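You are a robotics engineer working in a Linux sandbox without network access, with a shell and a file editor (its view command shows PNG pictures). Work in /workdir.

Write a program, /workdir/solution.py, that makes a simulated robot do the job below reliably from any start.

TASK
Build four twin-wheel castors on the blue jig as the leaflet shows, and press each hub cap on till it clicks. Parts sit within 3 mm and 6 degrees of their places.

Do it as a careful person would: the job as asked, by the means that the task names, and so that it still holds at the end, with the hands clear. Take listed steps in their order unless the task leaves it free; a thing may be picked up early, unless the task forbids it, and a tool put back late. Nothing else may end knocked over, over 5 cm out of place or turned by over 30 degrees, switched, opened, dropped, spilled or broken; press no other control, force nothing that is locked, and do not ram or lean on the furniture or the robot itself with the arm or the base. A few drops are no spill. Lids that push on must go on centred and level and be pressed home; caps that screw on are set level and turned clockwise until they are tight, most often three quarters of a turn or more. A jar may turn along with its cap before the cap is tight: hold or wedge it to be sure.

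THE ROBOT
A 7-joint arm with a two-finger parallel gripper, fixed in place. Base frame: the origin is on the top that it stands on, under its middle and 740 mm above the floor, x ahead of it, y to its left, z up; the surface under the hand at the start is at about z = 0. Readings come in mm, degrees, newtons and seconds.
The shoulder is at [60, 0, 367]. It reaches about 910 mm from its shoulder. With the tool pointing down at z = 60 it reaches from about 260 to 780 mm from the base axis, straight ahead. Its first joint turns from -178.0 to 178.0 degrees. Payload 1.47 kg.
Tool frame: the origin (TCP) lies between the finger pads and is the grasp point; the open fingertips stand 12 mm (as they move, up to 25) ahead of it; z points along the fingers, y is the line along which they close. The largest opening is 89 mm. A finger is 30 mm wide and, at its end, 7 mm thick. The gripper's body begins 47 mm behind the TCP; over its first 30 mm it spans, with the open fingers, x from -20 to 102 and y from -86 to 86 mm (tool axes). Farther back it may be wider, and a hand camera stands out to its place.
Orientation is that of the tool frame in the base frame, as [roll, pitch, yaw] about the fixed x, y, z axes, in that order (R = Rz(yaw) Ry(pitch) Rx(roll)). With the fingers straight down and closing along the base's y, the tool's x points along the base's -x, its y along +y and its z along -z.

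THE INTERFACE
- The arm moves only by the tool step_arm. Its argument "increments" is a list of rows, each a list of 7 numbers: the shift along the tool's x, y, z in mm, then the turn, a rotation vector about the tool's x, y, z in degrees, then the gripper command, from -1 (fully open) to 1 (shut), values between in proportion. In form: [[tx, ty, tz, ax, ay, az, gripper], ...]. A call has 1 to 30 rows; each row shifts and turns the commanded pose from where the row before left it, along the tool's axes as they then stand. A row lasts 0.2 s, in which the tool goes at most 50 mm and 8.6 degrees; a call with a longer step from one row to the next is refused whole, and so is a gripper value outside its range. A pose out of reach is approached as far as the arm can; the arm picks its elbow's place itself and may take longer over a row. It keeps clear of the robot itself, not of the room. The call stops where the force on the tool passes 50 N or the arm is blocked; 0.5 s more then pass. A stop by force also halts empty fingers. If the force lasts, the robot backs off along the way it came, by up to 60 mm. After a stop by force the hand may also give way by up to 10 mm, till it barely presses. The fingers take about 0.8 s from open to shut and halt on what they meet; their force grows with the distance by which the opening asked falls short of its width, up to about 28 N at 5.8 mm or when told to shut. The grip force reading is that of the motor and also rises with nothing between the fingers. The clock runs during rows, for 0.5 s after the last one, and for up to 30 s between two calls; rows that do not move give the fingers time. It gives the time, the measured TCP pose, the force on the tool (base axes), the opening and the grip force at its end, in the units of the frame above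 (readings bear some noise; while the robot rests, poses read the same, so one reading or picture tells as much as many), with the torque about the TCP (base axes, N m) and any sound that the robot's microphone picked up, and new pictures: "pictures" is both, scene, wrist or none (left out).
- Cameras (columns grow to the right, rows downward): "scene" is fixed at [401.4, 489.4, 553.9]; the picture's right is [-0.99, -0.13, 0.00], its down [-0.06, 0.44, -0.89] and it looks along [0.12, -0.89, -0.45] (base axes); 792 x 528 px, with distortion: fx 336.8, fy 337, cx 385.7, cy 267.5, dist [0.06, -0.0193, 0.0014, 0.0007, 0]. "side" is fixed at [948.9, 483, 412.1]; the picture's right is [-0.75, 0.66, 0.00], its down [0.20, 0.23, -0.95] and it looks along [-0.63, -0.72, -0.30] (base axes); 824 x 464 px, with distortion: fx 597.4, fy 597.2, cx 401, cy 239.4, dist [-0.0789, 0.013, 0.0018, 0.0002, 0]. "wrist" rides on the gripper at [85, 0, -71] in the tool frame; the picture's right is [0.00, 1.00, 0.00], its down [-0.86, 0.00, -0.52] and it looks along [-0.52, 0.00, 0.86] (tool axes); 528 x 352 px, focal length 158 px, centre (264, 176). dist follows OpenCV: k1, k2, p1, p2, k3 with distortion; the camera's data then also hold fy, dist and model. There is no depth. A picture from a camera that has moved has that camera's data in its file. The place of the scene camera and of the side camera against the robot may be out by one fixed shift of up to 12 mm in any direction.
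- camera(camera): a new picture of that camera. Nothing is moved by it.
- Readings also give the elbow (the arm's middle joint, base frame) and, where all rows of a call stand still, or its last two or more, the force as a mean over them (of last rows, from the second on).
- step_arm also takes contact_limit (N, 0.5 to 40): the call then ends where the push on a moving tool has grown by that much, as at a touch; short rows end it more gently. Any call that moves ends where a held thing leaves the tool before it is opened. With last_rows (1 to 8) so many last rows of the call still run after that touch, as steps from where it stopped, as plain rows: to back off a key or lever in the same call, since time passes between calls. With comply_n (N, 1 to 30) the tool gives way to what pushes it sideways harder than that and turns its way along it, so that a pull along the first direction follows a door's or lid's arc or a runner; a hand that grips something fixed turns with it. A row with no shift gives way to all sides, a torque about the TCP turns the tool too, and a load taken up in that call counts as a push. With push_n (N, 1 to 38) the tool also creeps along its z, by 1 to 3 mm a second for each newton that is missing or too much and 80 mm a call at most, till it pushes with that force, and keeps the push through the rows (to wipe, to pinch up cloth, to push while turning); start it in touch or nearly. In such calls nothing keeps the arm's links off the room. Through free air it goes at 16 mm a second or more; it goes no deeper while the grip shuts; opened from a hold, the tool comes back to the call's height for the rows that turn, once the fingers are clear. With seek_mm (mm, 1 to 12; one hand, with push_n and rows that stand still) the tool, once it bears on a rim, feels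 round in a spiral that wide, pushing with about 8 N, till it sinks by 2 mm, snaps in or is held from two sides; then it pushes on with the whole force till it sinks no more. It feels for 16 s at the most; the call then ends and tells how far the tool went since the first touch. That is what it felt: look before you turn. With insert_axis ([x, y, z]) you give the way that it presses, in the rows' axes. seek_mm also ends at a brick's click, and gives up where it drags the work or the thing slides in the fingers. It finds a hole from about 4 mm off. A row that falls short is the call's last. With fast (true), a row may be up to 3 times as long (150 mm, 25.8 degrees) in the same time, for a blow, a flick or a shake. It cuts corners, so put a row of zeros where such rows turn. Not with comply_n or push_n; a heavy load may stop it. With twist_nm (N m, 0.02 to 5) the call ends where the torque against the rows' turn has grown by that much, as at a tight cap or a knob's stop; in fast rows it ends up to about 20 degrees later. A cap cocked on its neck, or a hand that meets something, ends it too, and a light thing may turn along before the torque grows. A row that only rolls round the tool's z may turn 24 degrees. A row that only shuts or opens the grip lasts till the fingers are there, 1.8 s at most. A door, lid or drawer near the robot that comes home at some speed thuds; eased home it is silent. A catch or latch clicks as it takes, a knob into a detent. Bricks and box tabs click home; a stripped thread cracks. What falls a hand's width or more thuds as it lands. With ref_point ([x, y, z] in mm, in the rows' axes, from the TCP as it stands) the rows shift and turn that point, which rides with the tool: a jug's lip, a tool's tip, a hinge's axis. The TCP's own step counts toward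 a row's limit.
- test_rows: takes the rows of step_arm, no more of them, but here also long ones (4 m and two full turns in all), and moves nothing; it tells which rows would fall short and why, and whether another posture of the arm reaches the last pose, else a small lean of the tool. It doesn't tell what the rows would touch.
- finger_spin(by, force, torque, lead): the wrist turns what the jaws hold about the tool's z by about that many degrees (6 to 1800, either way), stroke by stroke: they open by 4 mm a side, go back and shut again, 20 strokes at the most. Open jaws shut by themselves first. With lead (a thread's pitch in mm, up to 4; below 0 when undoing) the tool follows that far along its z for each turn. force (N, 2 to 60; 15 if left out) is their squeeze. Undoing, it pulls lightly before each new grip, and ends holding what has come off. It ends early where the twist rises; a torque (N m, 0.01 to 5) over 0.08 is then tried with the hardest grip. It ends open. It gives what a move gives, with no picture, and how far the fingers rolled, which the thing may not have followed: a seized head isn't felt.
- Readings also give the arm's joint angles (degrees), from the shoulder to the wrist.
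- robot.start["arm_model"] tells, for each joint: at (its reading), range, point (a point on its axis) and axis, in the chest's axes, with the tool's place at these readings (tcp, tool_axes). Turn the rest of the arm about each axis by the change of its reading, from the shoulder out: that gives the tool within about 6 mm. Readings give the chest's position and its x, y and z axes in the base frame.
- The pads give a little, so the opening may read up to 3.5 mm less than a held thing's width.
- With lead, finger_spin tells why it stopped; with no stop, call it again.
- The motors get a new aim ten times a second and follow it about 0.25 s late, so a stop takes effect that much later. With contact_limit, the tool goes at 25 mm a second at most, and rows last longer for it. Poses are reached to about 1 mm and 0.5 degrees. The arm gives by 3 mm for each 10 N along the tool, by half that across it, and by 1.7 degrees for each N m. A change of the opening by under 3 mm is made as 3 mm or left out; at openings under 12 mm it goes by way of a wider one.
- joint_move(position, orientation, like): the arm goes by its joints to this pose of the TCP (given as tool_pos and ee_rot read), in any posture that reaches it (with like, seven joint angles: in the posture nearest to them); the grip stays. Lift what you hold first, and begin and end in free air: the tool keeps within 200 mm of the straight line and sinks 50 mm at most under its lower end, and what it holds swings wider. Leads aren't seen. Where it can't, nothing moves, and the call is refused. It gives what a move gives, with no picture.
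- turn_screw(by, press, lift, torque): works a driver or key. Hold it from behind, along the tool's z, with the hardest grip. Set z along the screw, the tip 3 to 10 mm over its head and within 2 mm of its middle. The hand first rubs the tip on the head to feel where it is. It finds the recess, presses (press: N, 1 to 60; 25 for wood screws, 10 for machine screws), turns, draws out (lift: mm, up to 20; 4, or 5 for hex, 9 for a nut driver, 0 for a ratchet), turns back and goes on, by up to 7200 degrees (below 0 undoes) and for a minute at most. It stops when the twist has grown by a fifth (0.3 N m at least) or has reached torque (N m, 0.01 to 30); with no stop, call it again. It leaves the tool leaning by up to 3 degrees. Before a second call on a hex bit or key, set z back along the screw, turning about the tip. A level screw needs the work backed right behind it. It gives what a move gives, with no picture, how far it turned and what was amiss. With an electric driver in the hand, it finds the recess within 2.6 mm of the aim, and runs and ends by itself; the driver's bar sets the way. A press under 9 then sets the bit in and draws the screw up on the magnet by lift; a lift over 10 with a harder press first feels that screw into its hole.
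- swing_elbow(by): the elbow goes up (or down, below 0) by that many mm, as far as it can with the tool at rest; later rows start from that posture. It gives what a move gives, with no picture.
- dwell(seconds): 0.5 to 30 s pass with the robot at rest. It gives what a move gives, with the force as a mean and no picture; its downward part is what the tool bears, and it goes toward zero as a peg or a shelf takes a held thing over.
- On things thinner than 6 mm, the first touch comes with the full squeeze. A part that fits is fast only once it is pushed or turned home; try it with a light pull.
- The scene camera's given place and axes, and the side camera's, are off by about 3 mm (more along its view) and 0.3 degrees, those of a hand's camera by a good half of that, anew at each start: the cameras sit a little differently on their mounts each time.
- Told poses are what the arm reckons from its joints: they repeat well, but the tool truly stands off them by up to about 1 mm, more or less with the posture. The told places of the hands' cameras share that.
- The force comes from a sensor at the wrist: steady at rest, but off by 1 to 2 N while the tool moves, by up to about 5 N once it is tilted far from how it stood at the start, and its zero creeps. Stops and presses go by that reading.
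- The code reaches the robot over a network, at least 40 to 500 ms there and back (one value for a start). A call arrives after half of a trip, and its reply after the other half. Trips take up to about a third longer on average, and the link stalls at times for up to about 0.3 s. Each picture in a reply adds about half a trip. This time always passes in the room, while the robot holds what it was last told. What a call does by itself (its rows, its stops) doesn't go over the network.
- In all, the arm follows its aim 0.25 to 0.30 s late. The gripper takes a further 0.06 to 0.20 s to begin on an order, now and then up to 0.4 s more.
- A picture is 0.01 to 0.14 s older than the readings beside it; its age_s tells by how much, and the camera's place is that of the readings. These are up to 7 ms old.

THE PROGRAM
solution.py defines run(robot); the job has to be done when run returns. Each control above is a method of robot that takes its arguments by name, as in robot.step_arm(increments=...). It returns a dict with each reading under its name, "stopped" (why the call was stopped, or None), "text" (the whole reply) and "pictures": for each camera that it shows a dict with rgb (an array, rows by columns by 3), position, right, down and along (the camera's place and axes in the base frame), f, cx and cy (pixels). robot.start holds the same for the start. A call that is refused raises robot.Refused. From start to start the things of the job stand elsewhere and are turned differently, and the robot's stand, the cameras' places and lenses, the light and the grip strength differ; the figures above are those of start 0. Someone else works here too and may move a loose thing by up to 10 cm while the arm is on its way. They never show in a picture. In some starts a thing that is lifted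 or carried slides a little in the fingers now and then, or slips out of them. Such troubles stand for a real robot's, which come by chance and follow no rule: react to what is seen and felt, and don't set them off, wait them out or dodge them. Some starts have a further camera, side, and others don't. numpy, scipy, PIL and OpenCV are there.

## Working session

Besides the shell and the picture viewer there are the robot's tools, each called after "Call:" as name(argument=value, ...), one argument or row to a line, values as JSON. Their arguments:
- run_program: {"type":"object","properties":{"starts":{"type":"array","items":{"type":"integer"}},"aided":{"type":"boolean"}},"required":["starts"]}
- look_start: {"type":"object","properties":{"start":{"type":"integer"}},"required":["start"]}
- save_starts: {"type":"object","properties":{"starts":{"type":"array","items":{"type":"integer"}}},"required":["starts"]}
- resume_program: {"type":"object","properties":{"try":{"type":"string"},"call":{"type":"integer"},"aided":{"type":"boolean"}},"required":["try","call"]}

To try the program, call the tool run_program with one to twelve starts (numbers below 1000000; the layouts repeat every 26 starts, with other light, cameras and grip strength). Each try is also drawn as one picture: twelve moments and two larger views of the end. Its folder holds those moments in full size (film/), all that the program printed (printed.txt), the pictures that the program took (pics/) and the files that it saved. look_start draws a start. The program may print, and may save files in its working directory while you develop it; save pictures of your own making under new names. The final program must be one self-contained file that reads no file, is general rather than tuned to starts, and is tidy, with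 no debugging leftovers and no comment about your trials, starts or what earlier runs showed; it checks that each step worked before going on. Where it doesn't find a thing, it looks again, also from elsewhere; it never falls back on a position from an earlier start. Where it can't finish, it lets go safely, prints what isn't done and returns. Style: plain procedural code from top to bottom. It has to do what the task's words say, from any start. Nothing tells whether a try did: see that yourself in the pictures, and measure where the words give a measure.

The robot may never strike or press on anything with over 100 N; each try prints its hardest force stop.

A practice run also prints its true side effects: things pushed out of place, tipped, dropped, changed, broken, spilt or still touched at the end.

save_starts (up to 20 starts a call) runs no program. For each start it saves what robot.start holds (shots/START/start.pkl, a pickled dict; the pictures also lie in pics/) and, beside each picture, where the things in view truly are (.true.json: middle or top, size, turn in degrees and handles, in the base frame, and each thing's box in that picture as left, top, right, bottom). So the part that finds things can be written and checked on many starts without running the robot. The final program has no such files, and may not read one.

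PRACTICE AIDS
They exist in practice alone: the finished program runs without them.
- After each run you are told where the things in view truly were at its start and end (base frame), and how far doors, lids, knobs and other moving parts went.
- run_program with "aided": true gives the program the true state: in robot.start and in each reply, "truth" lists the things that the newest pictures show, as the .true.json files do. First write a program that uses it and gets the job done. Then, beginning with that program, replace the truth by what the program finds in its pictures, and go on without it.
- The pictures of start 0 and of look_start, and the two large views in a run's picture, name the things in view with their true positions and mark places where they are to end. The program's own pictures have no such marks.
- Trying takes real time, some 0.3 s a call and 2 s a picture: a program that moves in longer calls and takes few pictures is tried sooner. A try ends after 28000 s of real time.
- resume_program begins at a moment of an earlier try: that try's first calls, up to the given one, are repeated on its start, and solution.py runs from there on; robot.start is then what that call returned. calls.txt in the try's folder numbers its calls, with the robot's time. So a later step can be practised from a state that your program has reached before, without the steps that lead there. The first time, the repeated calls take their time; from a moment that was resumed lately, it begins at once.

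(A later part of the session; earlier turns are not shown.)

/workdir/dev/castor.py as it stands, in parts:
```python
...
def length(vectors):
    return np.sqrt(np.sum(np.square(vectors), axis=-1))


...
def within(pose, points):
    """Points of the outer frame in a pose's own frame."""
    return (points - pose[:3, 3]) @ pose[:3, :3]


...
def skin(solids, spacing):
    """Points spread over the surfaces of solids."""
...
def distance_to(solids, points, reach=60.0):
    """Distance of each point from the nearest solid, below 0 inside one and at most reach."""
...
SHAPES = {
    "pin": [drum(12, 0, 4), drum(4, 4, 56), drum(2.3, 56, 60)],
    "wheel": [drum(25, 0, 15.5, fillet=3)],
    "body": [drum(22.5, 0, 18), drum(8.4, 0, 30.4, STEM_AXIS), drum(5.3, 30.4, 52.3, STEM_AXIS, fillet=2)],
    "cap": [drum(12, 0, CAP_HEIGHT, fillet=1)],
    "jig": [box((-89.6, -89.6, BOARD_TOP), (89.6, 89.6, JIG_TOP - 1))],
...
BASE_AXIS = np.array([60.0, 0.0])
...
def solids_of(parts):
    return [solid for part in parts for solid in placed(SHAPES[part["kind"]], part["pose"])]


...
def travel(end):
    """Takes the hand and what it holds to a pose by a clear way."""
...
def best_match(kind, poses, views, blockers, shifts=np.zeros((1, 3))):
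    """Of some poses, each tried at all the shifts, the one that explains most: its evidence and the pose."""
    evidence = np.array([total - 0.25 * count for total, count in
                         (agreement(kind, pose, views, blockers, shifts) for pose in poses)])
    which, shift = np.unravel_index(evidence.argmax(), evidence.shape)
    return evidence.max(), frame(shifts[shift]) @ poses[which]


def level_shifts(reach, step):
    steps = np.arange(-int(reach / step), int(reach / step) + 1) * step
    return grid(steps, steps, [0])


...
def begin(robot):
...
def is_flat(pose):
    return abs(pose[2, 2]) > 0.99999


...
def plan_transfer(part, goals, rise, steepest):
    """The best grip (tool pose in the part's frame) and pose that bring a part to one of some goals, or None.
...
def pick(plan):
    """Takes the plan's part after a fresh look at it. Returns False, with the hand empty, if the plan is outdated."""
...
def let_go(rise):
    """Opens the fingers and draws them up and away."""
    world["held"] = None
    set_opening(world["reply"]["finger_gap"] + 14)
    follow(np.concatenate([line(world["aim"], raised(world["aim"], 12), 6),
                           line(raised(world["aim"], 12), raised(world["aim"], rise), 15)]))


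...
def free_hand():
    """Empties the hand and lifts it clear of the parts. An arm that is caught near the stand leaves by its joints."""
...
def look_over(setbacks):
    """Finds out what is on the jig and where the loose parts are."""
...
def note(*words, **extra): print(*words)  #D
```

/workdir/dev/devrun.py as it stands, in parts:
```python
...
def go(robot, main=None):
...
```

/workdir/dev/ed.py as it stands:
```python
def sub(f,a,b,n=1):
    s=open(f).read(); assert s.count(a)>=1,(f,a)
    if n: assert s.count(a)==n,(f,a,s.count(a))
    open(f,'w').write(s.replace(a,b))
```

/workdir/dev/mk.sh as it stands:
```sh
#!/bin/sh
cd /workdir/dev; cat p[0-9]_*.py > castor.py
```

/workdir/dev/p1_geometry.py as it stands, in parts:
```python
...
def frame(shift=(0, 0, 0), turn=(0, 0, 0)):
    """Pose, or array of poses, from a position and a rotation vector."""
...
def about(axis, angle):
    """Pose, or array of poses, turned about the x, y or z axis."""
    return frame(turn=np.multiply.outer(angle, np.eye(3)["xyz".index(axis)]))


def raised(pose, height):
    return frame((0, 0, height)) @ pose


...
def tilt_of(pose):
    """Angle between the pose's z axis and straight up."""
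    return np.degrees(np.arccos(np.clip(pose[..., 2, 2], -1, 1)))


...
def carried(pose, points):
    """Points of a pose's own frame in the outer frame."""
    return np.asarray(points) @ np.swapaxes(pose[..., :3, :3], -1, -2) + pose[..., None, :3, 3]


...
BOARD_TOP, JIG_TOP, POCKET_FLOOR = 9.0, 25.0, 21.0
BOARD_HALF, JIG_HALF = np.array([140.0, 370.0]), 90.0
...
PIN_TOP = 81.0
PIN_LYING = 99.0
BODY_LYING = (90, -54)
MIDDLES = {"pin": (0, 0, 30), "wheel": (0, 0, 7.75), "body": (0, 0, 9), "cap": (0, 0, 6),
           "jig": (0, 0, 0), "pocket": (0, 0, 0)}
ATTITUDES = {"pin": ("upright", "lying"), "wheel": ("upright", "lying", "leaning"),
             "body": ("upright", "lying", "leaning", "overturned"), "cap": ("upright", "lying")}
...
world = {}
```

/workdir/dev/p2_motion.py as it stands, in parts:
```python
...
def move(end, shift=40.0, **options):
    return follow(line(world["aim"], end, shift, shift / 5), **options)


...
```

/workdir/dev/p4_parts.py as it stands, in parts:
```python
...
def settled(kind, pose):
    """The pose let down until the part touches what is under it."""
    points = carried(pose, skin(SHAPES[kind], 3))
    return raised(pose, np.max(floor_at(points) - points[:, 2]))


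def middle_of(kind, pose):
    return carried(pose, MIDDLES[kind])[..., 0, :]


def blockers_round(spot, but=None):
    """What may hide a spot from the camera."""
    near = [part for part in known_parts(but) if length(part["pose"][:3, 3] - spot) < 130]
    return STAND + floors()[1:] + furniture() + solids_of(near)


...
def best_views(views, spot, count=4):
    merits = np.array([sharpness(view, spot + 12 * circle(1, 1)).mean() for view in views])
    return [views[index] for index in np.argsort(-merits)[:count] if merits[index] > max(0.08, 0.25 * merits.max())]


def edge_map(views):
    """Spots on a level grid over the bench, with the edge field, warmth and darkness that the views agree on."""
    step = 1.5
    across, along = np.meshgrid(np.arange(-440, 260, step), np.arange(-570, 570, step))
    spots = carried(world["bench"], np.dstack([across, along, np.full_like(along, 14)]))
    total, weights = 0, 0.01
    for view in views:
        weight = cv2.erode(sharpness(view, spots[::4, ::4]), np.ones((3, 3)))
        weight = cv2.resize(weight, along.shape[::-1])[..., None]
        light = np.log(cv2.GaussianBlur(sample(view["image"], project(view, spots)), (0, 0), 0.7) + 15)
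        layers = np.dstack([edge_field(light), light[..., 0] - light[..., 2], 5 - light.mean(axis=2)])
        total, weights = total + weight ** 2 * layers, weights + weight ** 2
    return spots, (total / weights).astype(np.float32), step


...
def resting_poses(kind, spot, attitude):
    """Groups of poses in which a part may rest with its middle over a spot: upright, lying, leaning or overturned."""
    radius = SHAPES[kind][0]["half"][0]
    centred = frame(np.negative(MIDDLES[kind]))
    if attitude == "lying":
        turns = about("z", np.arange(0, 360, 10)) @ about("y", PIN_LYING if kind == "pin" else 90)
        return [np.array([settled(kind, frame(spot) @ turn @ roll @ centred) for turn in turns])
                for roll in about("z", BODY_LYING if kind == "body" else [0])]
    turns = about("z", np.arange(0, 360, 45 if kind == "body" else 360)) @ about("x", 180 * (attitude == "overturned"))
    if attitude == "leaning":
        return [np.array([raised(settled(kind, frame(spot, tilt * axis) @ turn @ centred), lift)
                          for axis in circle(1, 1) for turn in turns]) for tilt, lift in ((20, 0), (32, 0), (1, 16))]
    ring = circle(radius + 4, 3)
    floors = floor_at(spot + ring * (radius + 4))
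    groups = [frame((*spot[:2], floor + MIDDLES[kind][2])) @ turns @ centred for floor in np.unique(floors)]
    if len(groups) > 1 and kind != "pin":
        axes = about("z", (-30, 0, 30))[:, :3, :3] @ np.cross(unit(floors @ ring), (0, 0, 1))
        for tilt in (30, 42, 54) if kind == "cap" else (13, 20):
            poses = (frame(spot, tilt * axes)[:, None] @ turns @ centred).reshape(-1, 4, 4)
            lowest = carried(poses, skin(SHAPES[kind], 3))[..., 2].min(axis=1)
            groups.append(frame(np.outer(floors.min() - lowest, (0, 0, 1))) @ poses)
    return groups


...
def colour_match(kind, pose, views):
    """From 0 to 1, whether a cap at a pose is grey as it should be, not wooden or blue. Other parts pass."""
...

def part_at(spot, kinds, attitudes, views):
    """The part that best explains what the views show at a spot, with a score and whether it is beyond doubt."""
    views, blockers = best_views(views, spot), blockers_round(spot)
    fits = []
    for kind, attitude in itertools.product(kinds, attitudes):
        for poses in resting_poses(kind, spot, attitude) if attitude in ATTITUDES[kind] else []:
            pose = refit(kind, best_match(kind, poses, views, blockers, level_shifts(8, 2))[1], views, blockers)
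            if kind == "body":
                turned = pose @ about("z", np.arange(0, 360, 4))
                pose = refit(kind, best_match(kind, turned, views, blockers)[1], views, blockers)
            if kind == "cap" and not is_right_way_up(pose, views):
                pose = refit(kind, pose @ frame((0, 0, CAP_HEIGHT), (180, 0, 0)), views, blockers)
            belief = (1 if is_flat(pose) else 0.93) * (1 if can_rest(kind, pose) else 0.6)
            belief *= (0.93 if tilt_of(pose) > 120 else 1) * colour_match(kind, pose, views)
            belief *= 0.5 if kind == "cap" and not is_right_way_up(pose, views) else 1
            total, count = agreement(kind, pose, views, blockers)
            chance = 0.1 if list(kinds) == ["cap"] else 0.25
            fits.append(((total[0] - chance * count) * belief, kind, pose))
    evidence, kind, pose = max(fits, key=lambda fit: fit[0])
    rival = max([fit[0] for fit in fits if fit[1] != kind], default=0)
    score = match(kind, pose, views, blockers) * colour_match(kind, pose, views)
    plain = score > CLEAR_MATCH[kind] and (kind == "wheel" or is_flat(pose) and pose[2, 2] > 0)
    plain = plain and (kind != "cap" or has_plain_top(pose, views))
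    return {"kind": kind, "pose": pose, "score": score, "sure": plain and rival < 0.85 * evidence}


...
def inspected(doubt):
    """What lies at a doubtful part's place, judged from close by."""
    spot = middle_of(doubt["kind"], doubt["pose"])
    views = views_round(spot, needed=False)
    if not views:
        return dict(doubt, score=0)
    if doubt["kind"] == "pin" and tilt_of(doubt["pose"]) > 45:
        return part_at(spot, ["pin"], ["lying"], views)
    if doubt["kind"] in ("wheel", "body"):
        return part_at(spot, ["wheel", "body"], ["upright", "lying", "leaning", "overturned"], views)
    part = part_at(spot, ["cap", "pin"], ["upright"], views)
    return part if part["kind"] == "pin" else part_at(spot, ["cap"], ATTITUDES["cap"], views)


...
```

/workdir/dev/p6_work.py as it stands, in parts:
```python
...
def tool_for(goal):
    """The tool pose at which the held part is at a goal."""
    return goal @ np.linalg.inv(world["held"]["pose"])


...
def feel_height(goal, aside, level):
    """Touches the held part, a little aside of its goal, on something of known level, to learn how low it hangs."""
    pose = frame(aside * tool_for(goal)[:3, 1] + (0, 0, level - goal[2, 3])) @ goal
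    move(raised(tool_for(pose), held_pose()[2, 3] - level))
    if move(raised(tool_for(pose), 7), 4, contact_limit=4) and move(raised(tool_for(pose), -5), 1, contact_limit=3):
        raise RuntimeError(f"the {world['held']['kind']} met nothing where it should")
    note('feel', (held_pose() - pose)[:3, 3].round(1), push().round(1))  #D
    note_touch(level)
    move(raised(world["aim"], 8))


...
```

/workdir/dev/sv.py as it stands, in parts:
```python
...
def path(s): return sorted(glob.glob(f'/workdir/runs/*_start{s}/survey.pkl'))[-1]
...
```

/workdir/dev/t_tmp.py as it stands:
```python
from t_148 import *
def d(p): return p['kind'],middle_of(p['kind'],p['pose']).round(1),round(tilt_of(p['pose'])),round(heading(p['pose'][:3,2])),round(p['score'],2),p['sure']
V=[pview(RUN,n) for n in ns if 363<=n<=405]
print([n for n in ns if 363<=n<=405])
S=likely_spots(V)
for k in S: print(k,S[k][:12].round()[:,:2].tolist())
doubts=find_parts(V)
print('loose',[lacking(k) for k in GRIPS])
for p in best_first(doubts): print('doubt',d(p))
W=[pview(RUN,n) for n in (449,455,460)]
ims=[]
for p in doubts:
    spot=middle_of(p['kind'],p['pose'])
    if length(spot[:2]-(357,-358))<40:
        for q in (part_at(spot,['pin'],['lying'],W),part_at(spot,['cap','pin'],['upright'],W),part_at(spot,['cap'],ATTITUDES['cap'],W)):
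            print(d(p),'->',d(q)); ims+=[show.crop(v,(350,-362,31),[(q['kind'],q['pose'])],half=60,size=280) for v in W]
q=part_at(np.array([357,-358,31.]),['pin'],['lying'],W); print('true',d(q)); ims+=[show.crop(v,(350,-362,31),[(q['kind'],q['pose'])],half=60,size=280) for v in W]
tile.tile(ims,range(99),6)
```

```bash
cd /workdir/dev && python3 - <<'E'
from ed import sub
sub('p1_geometry.py','''PIN_LYING = 99.0
''','''PIN_TILTS = {"lying": [99], "leaning": [72, 81, 90, 108]}
''')
sub('p1_geometry.py','''ATTITUDES = {"pin": ("upright", "lying"), "wheel"''','''ATTITUDES = {"pin": ("upright", "lying", "leaning"), "wheel"''')
sub('p4_parts.py','''    if attitude == "lying":
        turns = about("z", np.arange(0, 360, 10)) @ about("y", PIN_LYING if kind == "pin" else 90)
        return [np.array([settled(kind, frame(spot) @ turn @ roll @ centred) for turn in turns])
                for roll in about("z", BODY_LYING if kind == "body" else [0])]
''','''    if attitude == "lying" or (kind, attitude) == ("pin", "leaning"):
        tilts = about("y", PIN_TILTS[attitude] if kind == "pin" else [90])
        turns = frame(spot) @ about("z", np.arange(0, 360, 10))
        return [np.array([settled(kind, turn @ tilt @ centred) for turn in turns])
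                for tilt in tilts @ about("z", BODY_LYING if kind == "body" else [0])]
''')
sub('p4_parts.py','''def part_at(spot, kinds, attitudes, views):
    """The part that best explains what the views show at a spot, with a score and whether it is beyond doubt."""
    views, blockers = best_views(views, spot), blockers_round(spot)
''','''def part_at(spot, kinds, attitudes, views, reach=8):
    """The part that best explains what the views show near a spot, with a score and whether it is beyond doubt."""
    views, blockers, shifts = best_views(views, spot), blockers_round(spot), level_shifts(reach, 2)
''')
sub('p4_parts.py','''best_match(kind, poses, views, blockers, level_shifts(8, 2))[1]''','''best_match(kind, poses, views, blockers, shifts)[1]''')
sub('p4_parts.py','''            belief *= (0.93 if tilt_of(pose) > 120 else 1) * colour_match(kind, pose, views)
''','''            belief *= 0.93 if tilt_of(pose) > 120 else 0.85 if (kind, attitude) == ("pin", "leaning") else 1
            belief *= colour_match(kind, pose, views)
''')
sub('p4_parts.py','''        return part_at(spot, ["pin"], ["lying"], views)
''','''        spot = middle_of("pin", part_at(spot, ["pin"], ["lying"], views, reach=20)["pose"])
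        return part_at(spot, ["pin"], ["lying", "leaning"], views)
''')
sub('p4_parts.py','''    spots = carried(world["bench"], np.dstack([across, along, np.full_like(along, 14)]))
''','''    height = np.interp(np.maximum(np.abs(across), np.abs(along)) - JIG_HALF, (0, 30), (JIG_TOP + 6, 14))
    spots = carried(world["bench"], np.dstack([across, along, height]))
''')
sub('p6_work.py','''    if move(raised(tool_for(pose), 7), 4, contact_limit=4) and move(raised(tool_for(pose), -5), 1, contact_limit=3):
        raise RuntimeError(f"the {world['held']['kind']} met nothing where it should")
''','''    if not move(raised(tool_for(pose), 7), 4, contact_limit=4) or move(raised(tool_for(pose), -5), 1, contact_limit=3):
        raise RuntimeError(f"the {world['held']['kind']} did not touch down where it should")
''')
E
./mk.sh; grep -n "PIN_LYING" p*.py; grep -h -B6 -A6 ' feel .* 1[38]\.[29]\]' /workdir/runs/0[23]*/log.txt | cut -c1-200; OMP_NUM_THREADS=1 python3 t_tmp.py
```

```text
 341.5 v40 seated [-1.11  0.59 -0.26] [0.2 0.1 0.2]
 344.6 v41 check pin 0.52 [-0.3  0.6  0. ] [-0.  0.  0.] | true-est [-0.5, 0.1, 0.0]
 344.6 v41 PLAN 3 pin [771. 244.   9.] cost 20.6 [ -4.  -1. -10.] [  7.   1. -10.]
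 352.6 v42 track pin 0.56 [-0.3 -0.5 -0. ] [-0.  0.  0.] | true-est [-1.1, -0.3, 0.0]
 358.7 v42 grip pin 8.1 27.6 [0.2 0.3 0.4] [-0.1  0.2 -0.2]
 364.6 v43 held pin [0.25 0.53] [-0.1  0.4 -0. ] [-8.2  0.4  0.5] [ 0.  -0.1 -0. ] [-0.   7.8  0.1] SLID | true-est [3.1, -0.3, -13.1]
 369.0 v43 feel [ 0.5 -0.1 13.2] [-0.6 -0.1  1.6]
 371.7 v44 held pin [0.04 0.42] [0.2 0.  0. ] [11.5  0.   0.1] [-0. -0.  0.] [ 0.  -6.1 -0. ] SLID | true-est [-2.9, 0.5, 0.3]
 372.9 v44 pocket [-0.18 -0.26] 0.69
 376.1 v44 tap [-0.45  0.07  1.22] F [ 0.   0.  -0.1] c [-0. -0.  0.]
 377.6 v44 seated [-0.35 -0.13 -0.78] [0.  0.1 0.6]
 380.9 v45 check pin 0.63 [-0.  -0.5  0. ] [-0.  0.  0.] | true-est [-0.5, -0.6, 0.0]
 380.9 v45 PLAN 0 wheel [340. -36.   9.] cost 16.2 [7. 0. 0.] [ 4. -0.  0.]
--
 907.0 v87 insp pin 0.34 -> pin 0.44 tilt 99.0 [-76.  28.  33.]
 907.0 v87 STOCK lacking [0, 0, 0, 0] fix [0.4 1.8 1.5]
 907.0 v87 PLAN 1 pin [162. -99.   9.] cost 30.0 [ 42. -13.  15.] [-18.   6.  19.] 0
 919.5 v88 track pin 0.53 [-0.5  0.2 -0. ] [-0.  0.  0.] | true-est [-1.6, 0.1, -0.0]
 928.3 v88 grip pin 8.1 27.8 [ 0.1 -0.4  0.1]
 940.1 v89 held pin [0.47 0.48] [0.3 0.2 0. ] [ 0.5  0.2 -0. ] [ 0.1 -0.5  0. ] [ 0.1 -1.1  0. ]  | true-est [-2.0, 0.2, 1.1]
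 947.4 v89 feel [ 0.  -0.3 18.9] [-0.2  0.1  1.2]
 948.7 v89 TROUBLE RuntimeError('no clear way') 
 965.2 v89 down [ 0.1  0.8 -3. ]
 995.5 v92 check 1 -> 1 [   0.   87.  -77. -100. -179.] [-0.1  0.5] -0.0 | true-est [0.8, 1.2, 0.0]
1021.9 v95 check 0 -> 0 [   0.  -33. -149. -161. -201.] [ 0.3 -0.2] 0.0 | true-est [-28.2, -16.4, -20.0]
1049.7 v98 check 0 -> 0 [   0.   -5. -146. -153. -198.] [0.1 0.2] 0.0 | true-est [-88.5, -22.9, 0.0]
1076.9 v101 check 0 -> 0 [   0.  -14. -151. -157. -207.] [0.1 0. ] 0.0 | true-est [-115.5, -33.6, -20.0]
[ 279.92461318 -329.17093977   -0.00000002] [-0.89160775 -0.92165264 -1.84797167]
[array([ 234., -375.,   21.]), array([ 234., -283.,   21.]), array([ 326., -375.,   21.]), array([ 326., -283.,   21.])]
[363, 366, 369, 372, 378, 381, 387, 392, 395, 398, 402, 405]
small [[315.0, -698.0], [385.0, -696.0], [352.0, -34.0], [264.0, -20.0], [266.0, -482.0], [265.0, -568.0], [159.0, -65.0], [264.0, -173.0], [185.0, -566.0], [285.0, 49.0], [151.0, -434.0], [326.0, -283.0]]
large [[264.0, -20.0], [265.0, -566.0], [264.0, -173.0], [132.0, -162.0], [185.0, -566.0], [154.0, -434.0], [265.0, -485.0], [157.0, -65.0], [382.0, -470.0], [345.0, -86.0], [346.0, -572.0], [345.0, -173.0]]
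rod [[286.0, -485.0], [148.0, -83.0], [134.0, -182.0], [138.0, -140.0], [151.0, -457.0], [274.0, -464.0], [280.0, -8.0], [263.0, -154.0], [170.0, -581.0], [280.0, -551.0], [146.0, -413.0], [278.0, -583.0]]
blot [[263.0, -566.0], [265.0, -485.0], [130.0, 5.0], [261.0, -22.0], [264.0, -173.0], [126.0, -163.0], [185.0, -566.0], [349.0, -571.0], [379.0, -471.0], [369.0, -588.0], [350.0, -175.0], [370.0, -101.0]]
loose [2, 0, 0, 1]
doubt ('cap', array([284.8,  47.8,  10.3]), 38, 94, np.float64(0.55), np.False_)
doubt ('pin', array([332. ,  98.5,   8. ]), 99, 91, np.float64(0.49), np.False_)
doubt ('cap', array([ 129.5, -127.1,   15. ]), 0, -5, np.float64(0.29), np.False_)
doubt ('pin', array([ 350. , -360.5,   33. ]), 99, -169, np.float64(0.26), np.False_)
doubt ('pin', array([ 371. , -390.2,   32.7]), 99, -88, np.float64(0.26), np.False_)
doubt ('pin', array([-152.9, -154.7,    8. ]), 99, -176, np.float64(0.23), np.False_)
doubt ('pin', array([142.4,  -9.9,  16.8]), 99, 108, np.float64(0.23), np.False_)
doubt ('body', array([393.2,  18.8,   9. ]), 180, -172, np.float64(0.23), np.False_)
doubt ('pin', array([344.1, -55.5,  17. ]), 99, -158, np.float64(0.2), np.False_)
('pin', array([ 350. , -360.5,   33. ]), 99, -169, np.float64(0.26), np.False_) -> ('pin', array([ 355.7, -357.2,   32.5]), 99, 31, np.float64(0.42), np.False_)
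('pin', array([ 350. , -360.5,   33. ]), 99, -169, np.float64(0.26), np.False_) -> ('cap', array([ 357.7, -368.3,   31. ]), 0, 24, np.float64(0.01), np.False_)
('pin', array([ 350. , -360.5,   33. ]), 99, -169, np.float64(0.26), np.False_) -> ('cap', array([ 345.9, -366.5,   37.4]), 87, -60, np.float64(0.13), np.False_)
('pin', array([ 371. , -390.2,   32.7]), 99, -88, np.float64(0.26), np.False_) -> ('pin', array([ 373.3, -385.2,   32.3]), 99, -91, np.float64(0.19), np.False_)
('pin', array([ 371. , -390.2,   32.7]), 99, -88, np.float64(0.26), np.False_) -> ('cap', array([ 362. , -388.9,   15. ]), 0, -33, np.float64(0.0), np.False_)
('pin', array([ 371. , -390.2,   32.7]), 99, -88, np.float64(0.26), np.False_) -> ('cap', array([ 362. , -388.9,   15. ]), 0, -33, np.float64(0.0), np.False_)
true ('pin', array([ 355.2, -357.6,   32.5]), 99, 31, np.float64(0.41), np.False_)
```

```bash
cd /workdir && cat > solution.py <<'E'
import sys, pickle, numpy as np
sys.path.insert(0,'/workdir/dev')
import devrun, castor as C
from castor import *
class Done(Exception): pass
def goals_for(case):
    B=world['bench']; out=[]
    def g(mid,yaw,tilt,lift): return raised(settled('pin',B@frame((*mid,0))@about('z',yaw)@about('y',tilt)@frame((0,0,-30))),lift)
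    if case==0: out=[g((-142,y),0,90,4) for y in range(-340,341,40)]+[g((x,s*372),-90*s,90,4) for x in range(-100,101,40) for s in (-1,1)]
    if case==1: out=[g((x,s*100),-90*s,78,3) for x in (-15,0,15,75) for s in (-1,1)]+[g((-100,y),0,78,3) for y in (0,-75,75)]
    if case==2: out=[g((-138,y),180,104,5) for y in range(-340,341,40)]+[g((x,s*368),90*s,104,5) for x in range(-100,101,40) for s in (-1,1)]
    if case==3:
        for w in world['loose']:
            if w['kind']=='wheel' and is_flat(w['pose']):
                c=within(B,w['pose'][:3,3])
                for a in range(0,360,45):
                    p=g(c[:2]-36*about('z',a)[:2,0],a,78,0); out.append(raised(p,w['pose'][2,3]+17-middle_of('pin',p)[2]+5))
    S=solids_of([p for p in world['loose']])
    return [p for p in out if distance_to(S,carried(p,skin(SHAPES['pin'],4))).min()>(15 if case<3 else 0.5) and 280<length(p[:2,3]-BASE_AXIS)<650]
def main(robot):
    begin(robot); look_over(0)
    for case in range(4):
      try:
        plan=next(filter(None,(plan_transfer(p,goals_for(case),40,66) for p in world['loose'] if p['kind']=='pin' and is_flat(p['pose']) and goals_for(case))),None)
        if not plan: print(case,'no plan'); continue
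        if not pick(plan): print('outdated'); continue
        travel(raised(tool_for(plan['goal']),40)); move(tool_for(plan['goal']),3,contact_limit=4); let_go(45)
        world['loose'].append({'kind':'pin','pose':plan['goal'],'score':1}); print(case,'laid',middle_of('pin',plan['goal']).round())
      except RuntimeError as e:
        print('ERR',e); free_hand()
    C.note('LAID'); free_hand()
    keep=dict(world); b=C.begin
    C.begin=lambda r:None
    add=C.add_part
    def a(place):
        add(place)
        if len(sum(C.world['stacks'],[]))>=4: raise Done()
    C.add_part=a
    try: C.run(robot)
    except Done: print('recovered')
def run(robot): devrun.go(robot,main)
E
```

```text
(no output)
```

Call:
run_program(
  starts=[100,104,105,114],
  aided=true,
)

```text
start 100: the program ran to its end; ended at 3124 s after 2043 calls; force stops 0; side effects: none; picture: runs/041_start100/film.png
truly, at the start (base frame, mm): axle pin middle [148.0, 521.0, 39.0], turned -47.0 degrees; orange wheel middle [131.0, 364.0, 14.0], turned -98.0 degrees; orange wheel middle [265.0, 325.0, 17.0], turned -90.0 degrees; castor body middle [345.0, 305.0, 18.0], turned 86.0 degrees; axle pin middle [185.0, -155.0, 39.0], turned -90.0 degrees; orange wheel middle [185.0, 15.0, 17.0], turned -90.0 degrees; orange wheel middle [265.0, 15.0, 17.0], turned -90.0 degrees; castor body middle [362.0, 14.0, 18.0], turned -90.0 degrees; axle pin middle [265.0, 469.0, 39.0], turned -75.0 degrees; orange wheel middle [167.0, 451.0, 17.0], turned -32.0 degrees; orange wheel middle [265.0, 407.0, 17.0], turned -90.0 degrees; castor body middle [353.0, 444.0, 18.0], turned -92.0 degrees; axle pin middle [286.0, -121.0, 39.0], turned -176.0 degrees; orange wheel middle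 [185.0, -67.0, 17.0], turned -90.0 degrees; orange wheel middle [265.0, -67.0, 17.0], turned -90.0 degrees; castor body middle [362.0, -74.0, 18.0], turned -90.0 degrees
truly, at the end (base frame, mm): axle pin middle [245.0, 303.0, 27.0], turned -52.0 degrees; orange wheel middle [131.0, 364.0, 14.0], turned -98.0 degrees; orange wheel middle [265.0, 325.0, 17.0], turned -90.0 degrees; castor body middle [345.0, 305.0, 18.0], turned 86.0 degrees; axle pin middle [234.0, 216.0, 51.0], turned 18.0 degrees; orange wheel middle [185.0, 15.0, 17.0], turned -90.0 degrees; orange wheel middle [265.0, 15.0, 17.0], turned -90.0 degrees; castor body middle [362.0, 14.0, 18.0], turned -90.0 degrees; axle pin middle [326.0, 124.0, 51.0], turned -37.0 degrees; orange wheel middle [167.0, 451.0, 17.0], turned -32.0 degrees; orange wheel middle [265.0, 407.0, 17.0], turned -90.0 degrees; castor body middle [353.0, 444.0, 18.0], turned -92.0 degrees; axle pin middle [234.0, 124.0, 51.0], turned -117.0 degrees; orange wheel middle [185.0, -67.0, 17.0], turned -90.0 degrees; orange wheel middle [265.0, -67.0, 17.0], turned -90.0 degrees; castor body middle [362.0, -74.0, 18.0], turned -90.0 degrees
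ERR the arm stopped early (the held thing left the tool; the commanded pose is now the measured one)
1 no plan
2 laid [142. 310.  19.]
3 laid [240. 300.  31.]
Setback: no pin was found.
Setback: no pin was found.
Setback: no pin was found.
Setback: no pin was found.
Setback: no pin was found.
Setback: no pin was found.
Setback: no pin was found.
Not done: castor 1 lacks wheel, body, wheel, cap.
Not done: castor 2 lacks wheel, body, wheel, cap.
Not done: castor 3 lacks wheel, body, wheel, cap.
Not done: castor 4 lacks pin, wheel, body, wheel, cap.
Not done: the last check of the stems' directions.
stacks [1, 1, 1, 0] cpu 743 views 376 calls 1667

start 104: the program ran to its end; ended at 3791 s after 2216 calls; force stops 0; side effects: none; picture: runs/041_start104/film.png
truly, at the start (base frame, mm): axle pin middle [660.0, -199.0, 39.0], turned 86.0 degrees; orange wheel middle [471.0, -19.0, 8.0], turned -176.0 degrees; orange wheel middle [525.0, -265.0, 17.0], turned 180.0 degrees; castor body middle [524.0, -362.0, 18.0], turned -180.0 degrees; axle pin middle [45.0, -185.0, 39.0], turned 180.0 degrees; orange wheel middle [275.0, -128.0, 14.0], turned -176.0 degrees; orange wheel middle [232.0, -224.0, 17.0], turned 139.0 degrees; castor body middle [214.0, -362.0, 18.0], turned -180.0 degrees; axle pin middle [736.0, -174.0, 39.0], turned -100.0 degrees; orange wheel middle [630.0, -122.0, 13.0], turned -56.0 degrees; orange wheel middle [639.0, -260.0, 17.0], turned 103.0 degrees; castor body middle [612.0, -362.0, 18.0], turned -180.0 degrees; axle pin middle [45.0, -245.0, 39.0], turned 180.0 degrees; orange wheel middle [133.0, -185.0, 17.0], turned 180.0 degrees; orange wheel middle [133.0, -265.0, 17.0], turned 180.0 degrees; castor body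 middle [126.0, -362.0, 18.0], turned -180.0 degrees
truly, at the end (base frame, mm): axle pin middle [325.0, -234.0, 51.0], turned -111.0 degrees; orange wheel middle [471.0, -19.0, 8.0], turned -176.0 degrees; orange wheel middle [525.0, -265.0, 17.0], turned 180.0 degrees; castor body middle [524.0, -362.0, 18.0], turned -180.0 degrees; axle pin middle [324.0, -326.0, 51.0], turned 40.0 degrees; orange wheel middle [275.0, -128.0, 14.0], turned -176.0 degrees; orange wheel middle [232.0, -224.0, 17.0], turned 139.0 degrees; castor body middle [214.0, -362.0, 18.0], turned -180.0 degrees; axle pin middle [438.0, -19.0, 17.0], turned -89.0 degrees; orange wheel middle [630.0, -122.0, 13.0], turned -56.0 degrees; orange wheel middle [639.0, -260.0, 17.0], turned 103.0 degrees; castor body middle [612.0, -362.0, 18.0], turned -180.0 degrees; axle pin middle [417.0, -234.0, 51.0], turned 105.0 degrees; orange wheel middle [591.0, 1.0, 8.0], turned -105.0 degrees; orange wheel middle [133.0, -265.0, 17.0], turned 180.0 degrees; castor body middle [126.0, -362.0, 18.0], turned -180.0 degrees
0 laid [ 350. -137.   17.]
1 laid [ 444. -180.   30.]
2 laid [ 550. -142.   19.]
3 laid [434. -19.  22.]
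Setback: no pin was found.
Setback: the pin is no longer where it was.
Setback: no pin was found.
Setback: no pin was found.
Setback: no pin could be taken.
Setback: no pin was found.
Setback: no pin could be taken.
Not done: castor 1 lacks wheel, body, wheel, cap.
Not done: castor 2 lacks wheel, body, wheel, cap.
Not done: castor 3 lacks wheel, body, wheel, cap.
Not done: castor 4 lacks pin, wheel, body, wheel, cap.
Not done: the last check of the stems' directions.
stacks [1, 1, 1, 0] cpu 768 views 399 calls 1817

start 105: the program ran to its end; ended at 1436 s after 868 calls; force stops 0; side effects: none; picture: runs/041_start105/film.png
truly, at the start (base frame, mm): axle pin middle [607.0, 354.0, 39.0], turned -151.0 degrees; orange wheel middle [479.0, 274.0, 17.0], turned -57.0 degrees; orange wheel middle [559.0, 184.0, 17.0], turned -135.0 degrees; castor body middle [627.0, 115.0, 18.0], turned -135.0 degrees; axle pin middle [163.0, -99.0, 39.0], turned -135.0 degrees; orange wheel middle [238.0, 124.0, 8.0], turned 67.0 degrees; orange wheel middle [339.0, -35.0, 17.0], turned -135.0 degrees; castor body middle [420.0, -126.0, 18.0], turned -62.0 degrees; axle pin middle [614.0, 410.0, 39.0], turned 44.0 degrees; orange wheel middle [560.0, 298.0, 17.0], turned -135.0 degrees; orange wheel middle [711.0, 144.0, 17.0], turned -59.0 degrees; castor body middle [738.0, 239.0, 18.0], turned 45.0 degrees; axle pin middle [255.0, -154.0, 39.0], turned -122.0 degrees; orange wheel middle [225.0, -37.0, 17.0], turned -135.0 degrees; orange wheel middle [281.0, -93.0, 17.0], turned -135.0 degrees; castor body middle [345.0, -167.0, 18.0], turned -135.0 degrees
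truly, at the end (base frame, mm): axle pin middle [460.0, 129.0, 51.0], turned -173.0 degrees; orange wheel middle [479.0, 274.0, 17.0], turned -57.0 degrees; orange wheel middle [559.0, 184.0, 17.0], turned -135.0 degrees; castor body middle [627.0, 115.0, 18.0], turned -135.0 degrees; axle pin middle [395.0, 64.0, 51.0], turned -105.0 degrees; orange wheel middle [238.0, 124.0, 8.0], turned 67.0 degrees; orange wheel middle [339.0, -35.0, 17.0], turned -135.0 degrees; castor body middle [420.0, -126.0, 18.0], turned -62.0 degrees; axle pin middle [460.0, -1.0, 51.0], turned 7.0 degrees; orange wheel middle [560.0, 298.0, 17.0], turned -135.0 degrees; orange wheel middle [711.0, 144.0, 17.0], turned -59.0 degrees; castor body middle [738.0, 239.0, 18.0], turned 45.0 degrees; axle pin middle [525.0, 63.0, 51.0], turned -65.0 degrees; orange wheel middle [225.0, -37.0, 17.0], turned -135.0 degrees; orange wheel middle [281.0, -93.0, 17.0], turned -135.0 degrees; castor body middle [345.0, -167.0, 18.0], turned -135.0 degrees
0 laid [ 269. -271.   17.]
1 laid [443. -61.  30.]
2 laid [575. 372.  19.]
3 no plan
Setback: the arm stopped early (stopped in row 7: the held thing left the tool; the commanded pose is now the measured one).
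recovered
stacks [1, 1, 1, 1] cpu 261 views 135 calls 733

start 114: the program ran to its end; ended at 4784 s after 3321 calls; force stops 0; side effects: none; picture: runs/041_start114/film.png
truly, at the start (base frame, mm): axle pin middle [772.0, 244.0, 39.0], turned -114.0 degrees; orange wheel middle [502.0, 240.0, 17.0], turned -135.0 degrees; orange wheel middle [559.0, 184.0, 17.0], turned -135.0 degrees; castor body middle [627.0, 115.0, 18.0], turned -135.0 degrees; axle pin middle [163.0, -99.0, 39.0], turned -135.0 degrees; orange wheel middle [283.0, 21.0, 17.0], turned -135.0 degrees; orange wheel middle [339.0, -35.0, 17.0], turned -135.0 degrees; castor body middle [407.0, -105.0, 18.0], turned -135.0 degrees; axle pin middle [579.0, 368.0, 39.0], turned 104.0 degrees; orange wheel middle [612.0, 439.0, 13.0], turned 62.0 degrees; orange wheel middle [617.0, 242.0, 17.0], turned -135.0 degrees; castor body middle [742.0, 179.0, 18.0], turned 132.0 degrees; axle pin middle [205.0, -141.0, 39.0], turned -135.0 degrees; orange wheel middle [225.0, -37.0, 17.0], turned -135.0 degrees; orange wheel middle [281.0, -93.0, 17.0], turned -135.0 degrees; castor body middle [358.0, -178.0, 18.0], turned -7.0 degrees
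truly, at the end (base frame, mm): axle pin middle [460.0, 129.0, 51.0], turned -156.0 degrees; orange wheel middle [502.0, 240.0, 17.0], turned -135.0 degrees; orange wheel middle [559.0, 184.0, 17.0], turned -135.0 degrees; castor body middle [627.0, 115.0, 18.0], turned -135.0 degrees; axle pin middle [512.0, 322.0, 12.0], turned -134.0 degrees; orange wheel middle [283.0, 21.0, 17.0], turned -135.0 degrees; orange wheel middle [339.0, -35.0, 17.0], turned -135.0 degrees; castor body middle [407.0, -105.0, 18.0], turned -135.0 degrees; axle pin middle [395.0, 64.0, 51.0], turned -70.0 degrees; orange wheel middle [612.0, 439.0, 13.0], turned 62.0 degrees; orange wheel middle [617.0, 242.0, 17.0], turned -135.0 degrees; castor body middle [742.0, 179.0, 18.0], turned 132.0 degrees; axle pin middle [460.0, -2.0, 51.0], turned -38.0 degrees; orange wheel middle [225.0, -37.0, 17.0], turned -135.0 degrees; orange wheel middle [281.0, -93.0, 17.0], turned -135.0 degrees; castor body middle [358.0, -178.0, 18.0], turned -7.0 degrees
0 laid [343. 150.  17.]
1 laid [440. 188.  30.]
2 laid [516. 317.  19.]
3 laid [474. 215.  31.]
Setback: the pin did not stay where it was put.
Setback: the arm stopped early (stopped in row 5: the held thing left the tool; the commanded pose is now the measured one).
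Setback: no pin could be taken.
Setback: no pin was found.
Setback: no pin was found.
Setback: no pin could be taken.
Setback: no pin was found.
Setback: no pin was found.
           ~~~~~~~~~~~~~~~~^^^^^^^^^^^^^^^^^^^^^^^^^^^^^^^^^^^^^^^^^^^^^^^^^^^^^^^^^^
                                like=postures(pose[None])[0][0].tolist()))
                                ^^^^^^^^^^^^^^^^^^^^^^^^^^^^^^^^^^^^^^^^^
  File "/workdir/dev/devrun.py", line 23, in joint_move
    tick()
    ~~~~^^
  File "/workdir/dev/devrun.py", line 11, in tick
    if count[0]>4200 or time.time()-T0>5000: raise Cap()
                                             ^^^^^^^^^^^
devrun.go.<locals>.Cap

stacks [1, 1, 1, 0] cpu 1040 views 604 calls 2718
```

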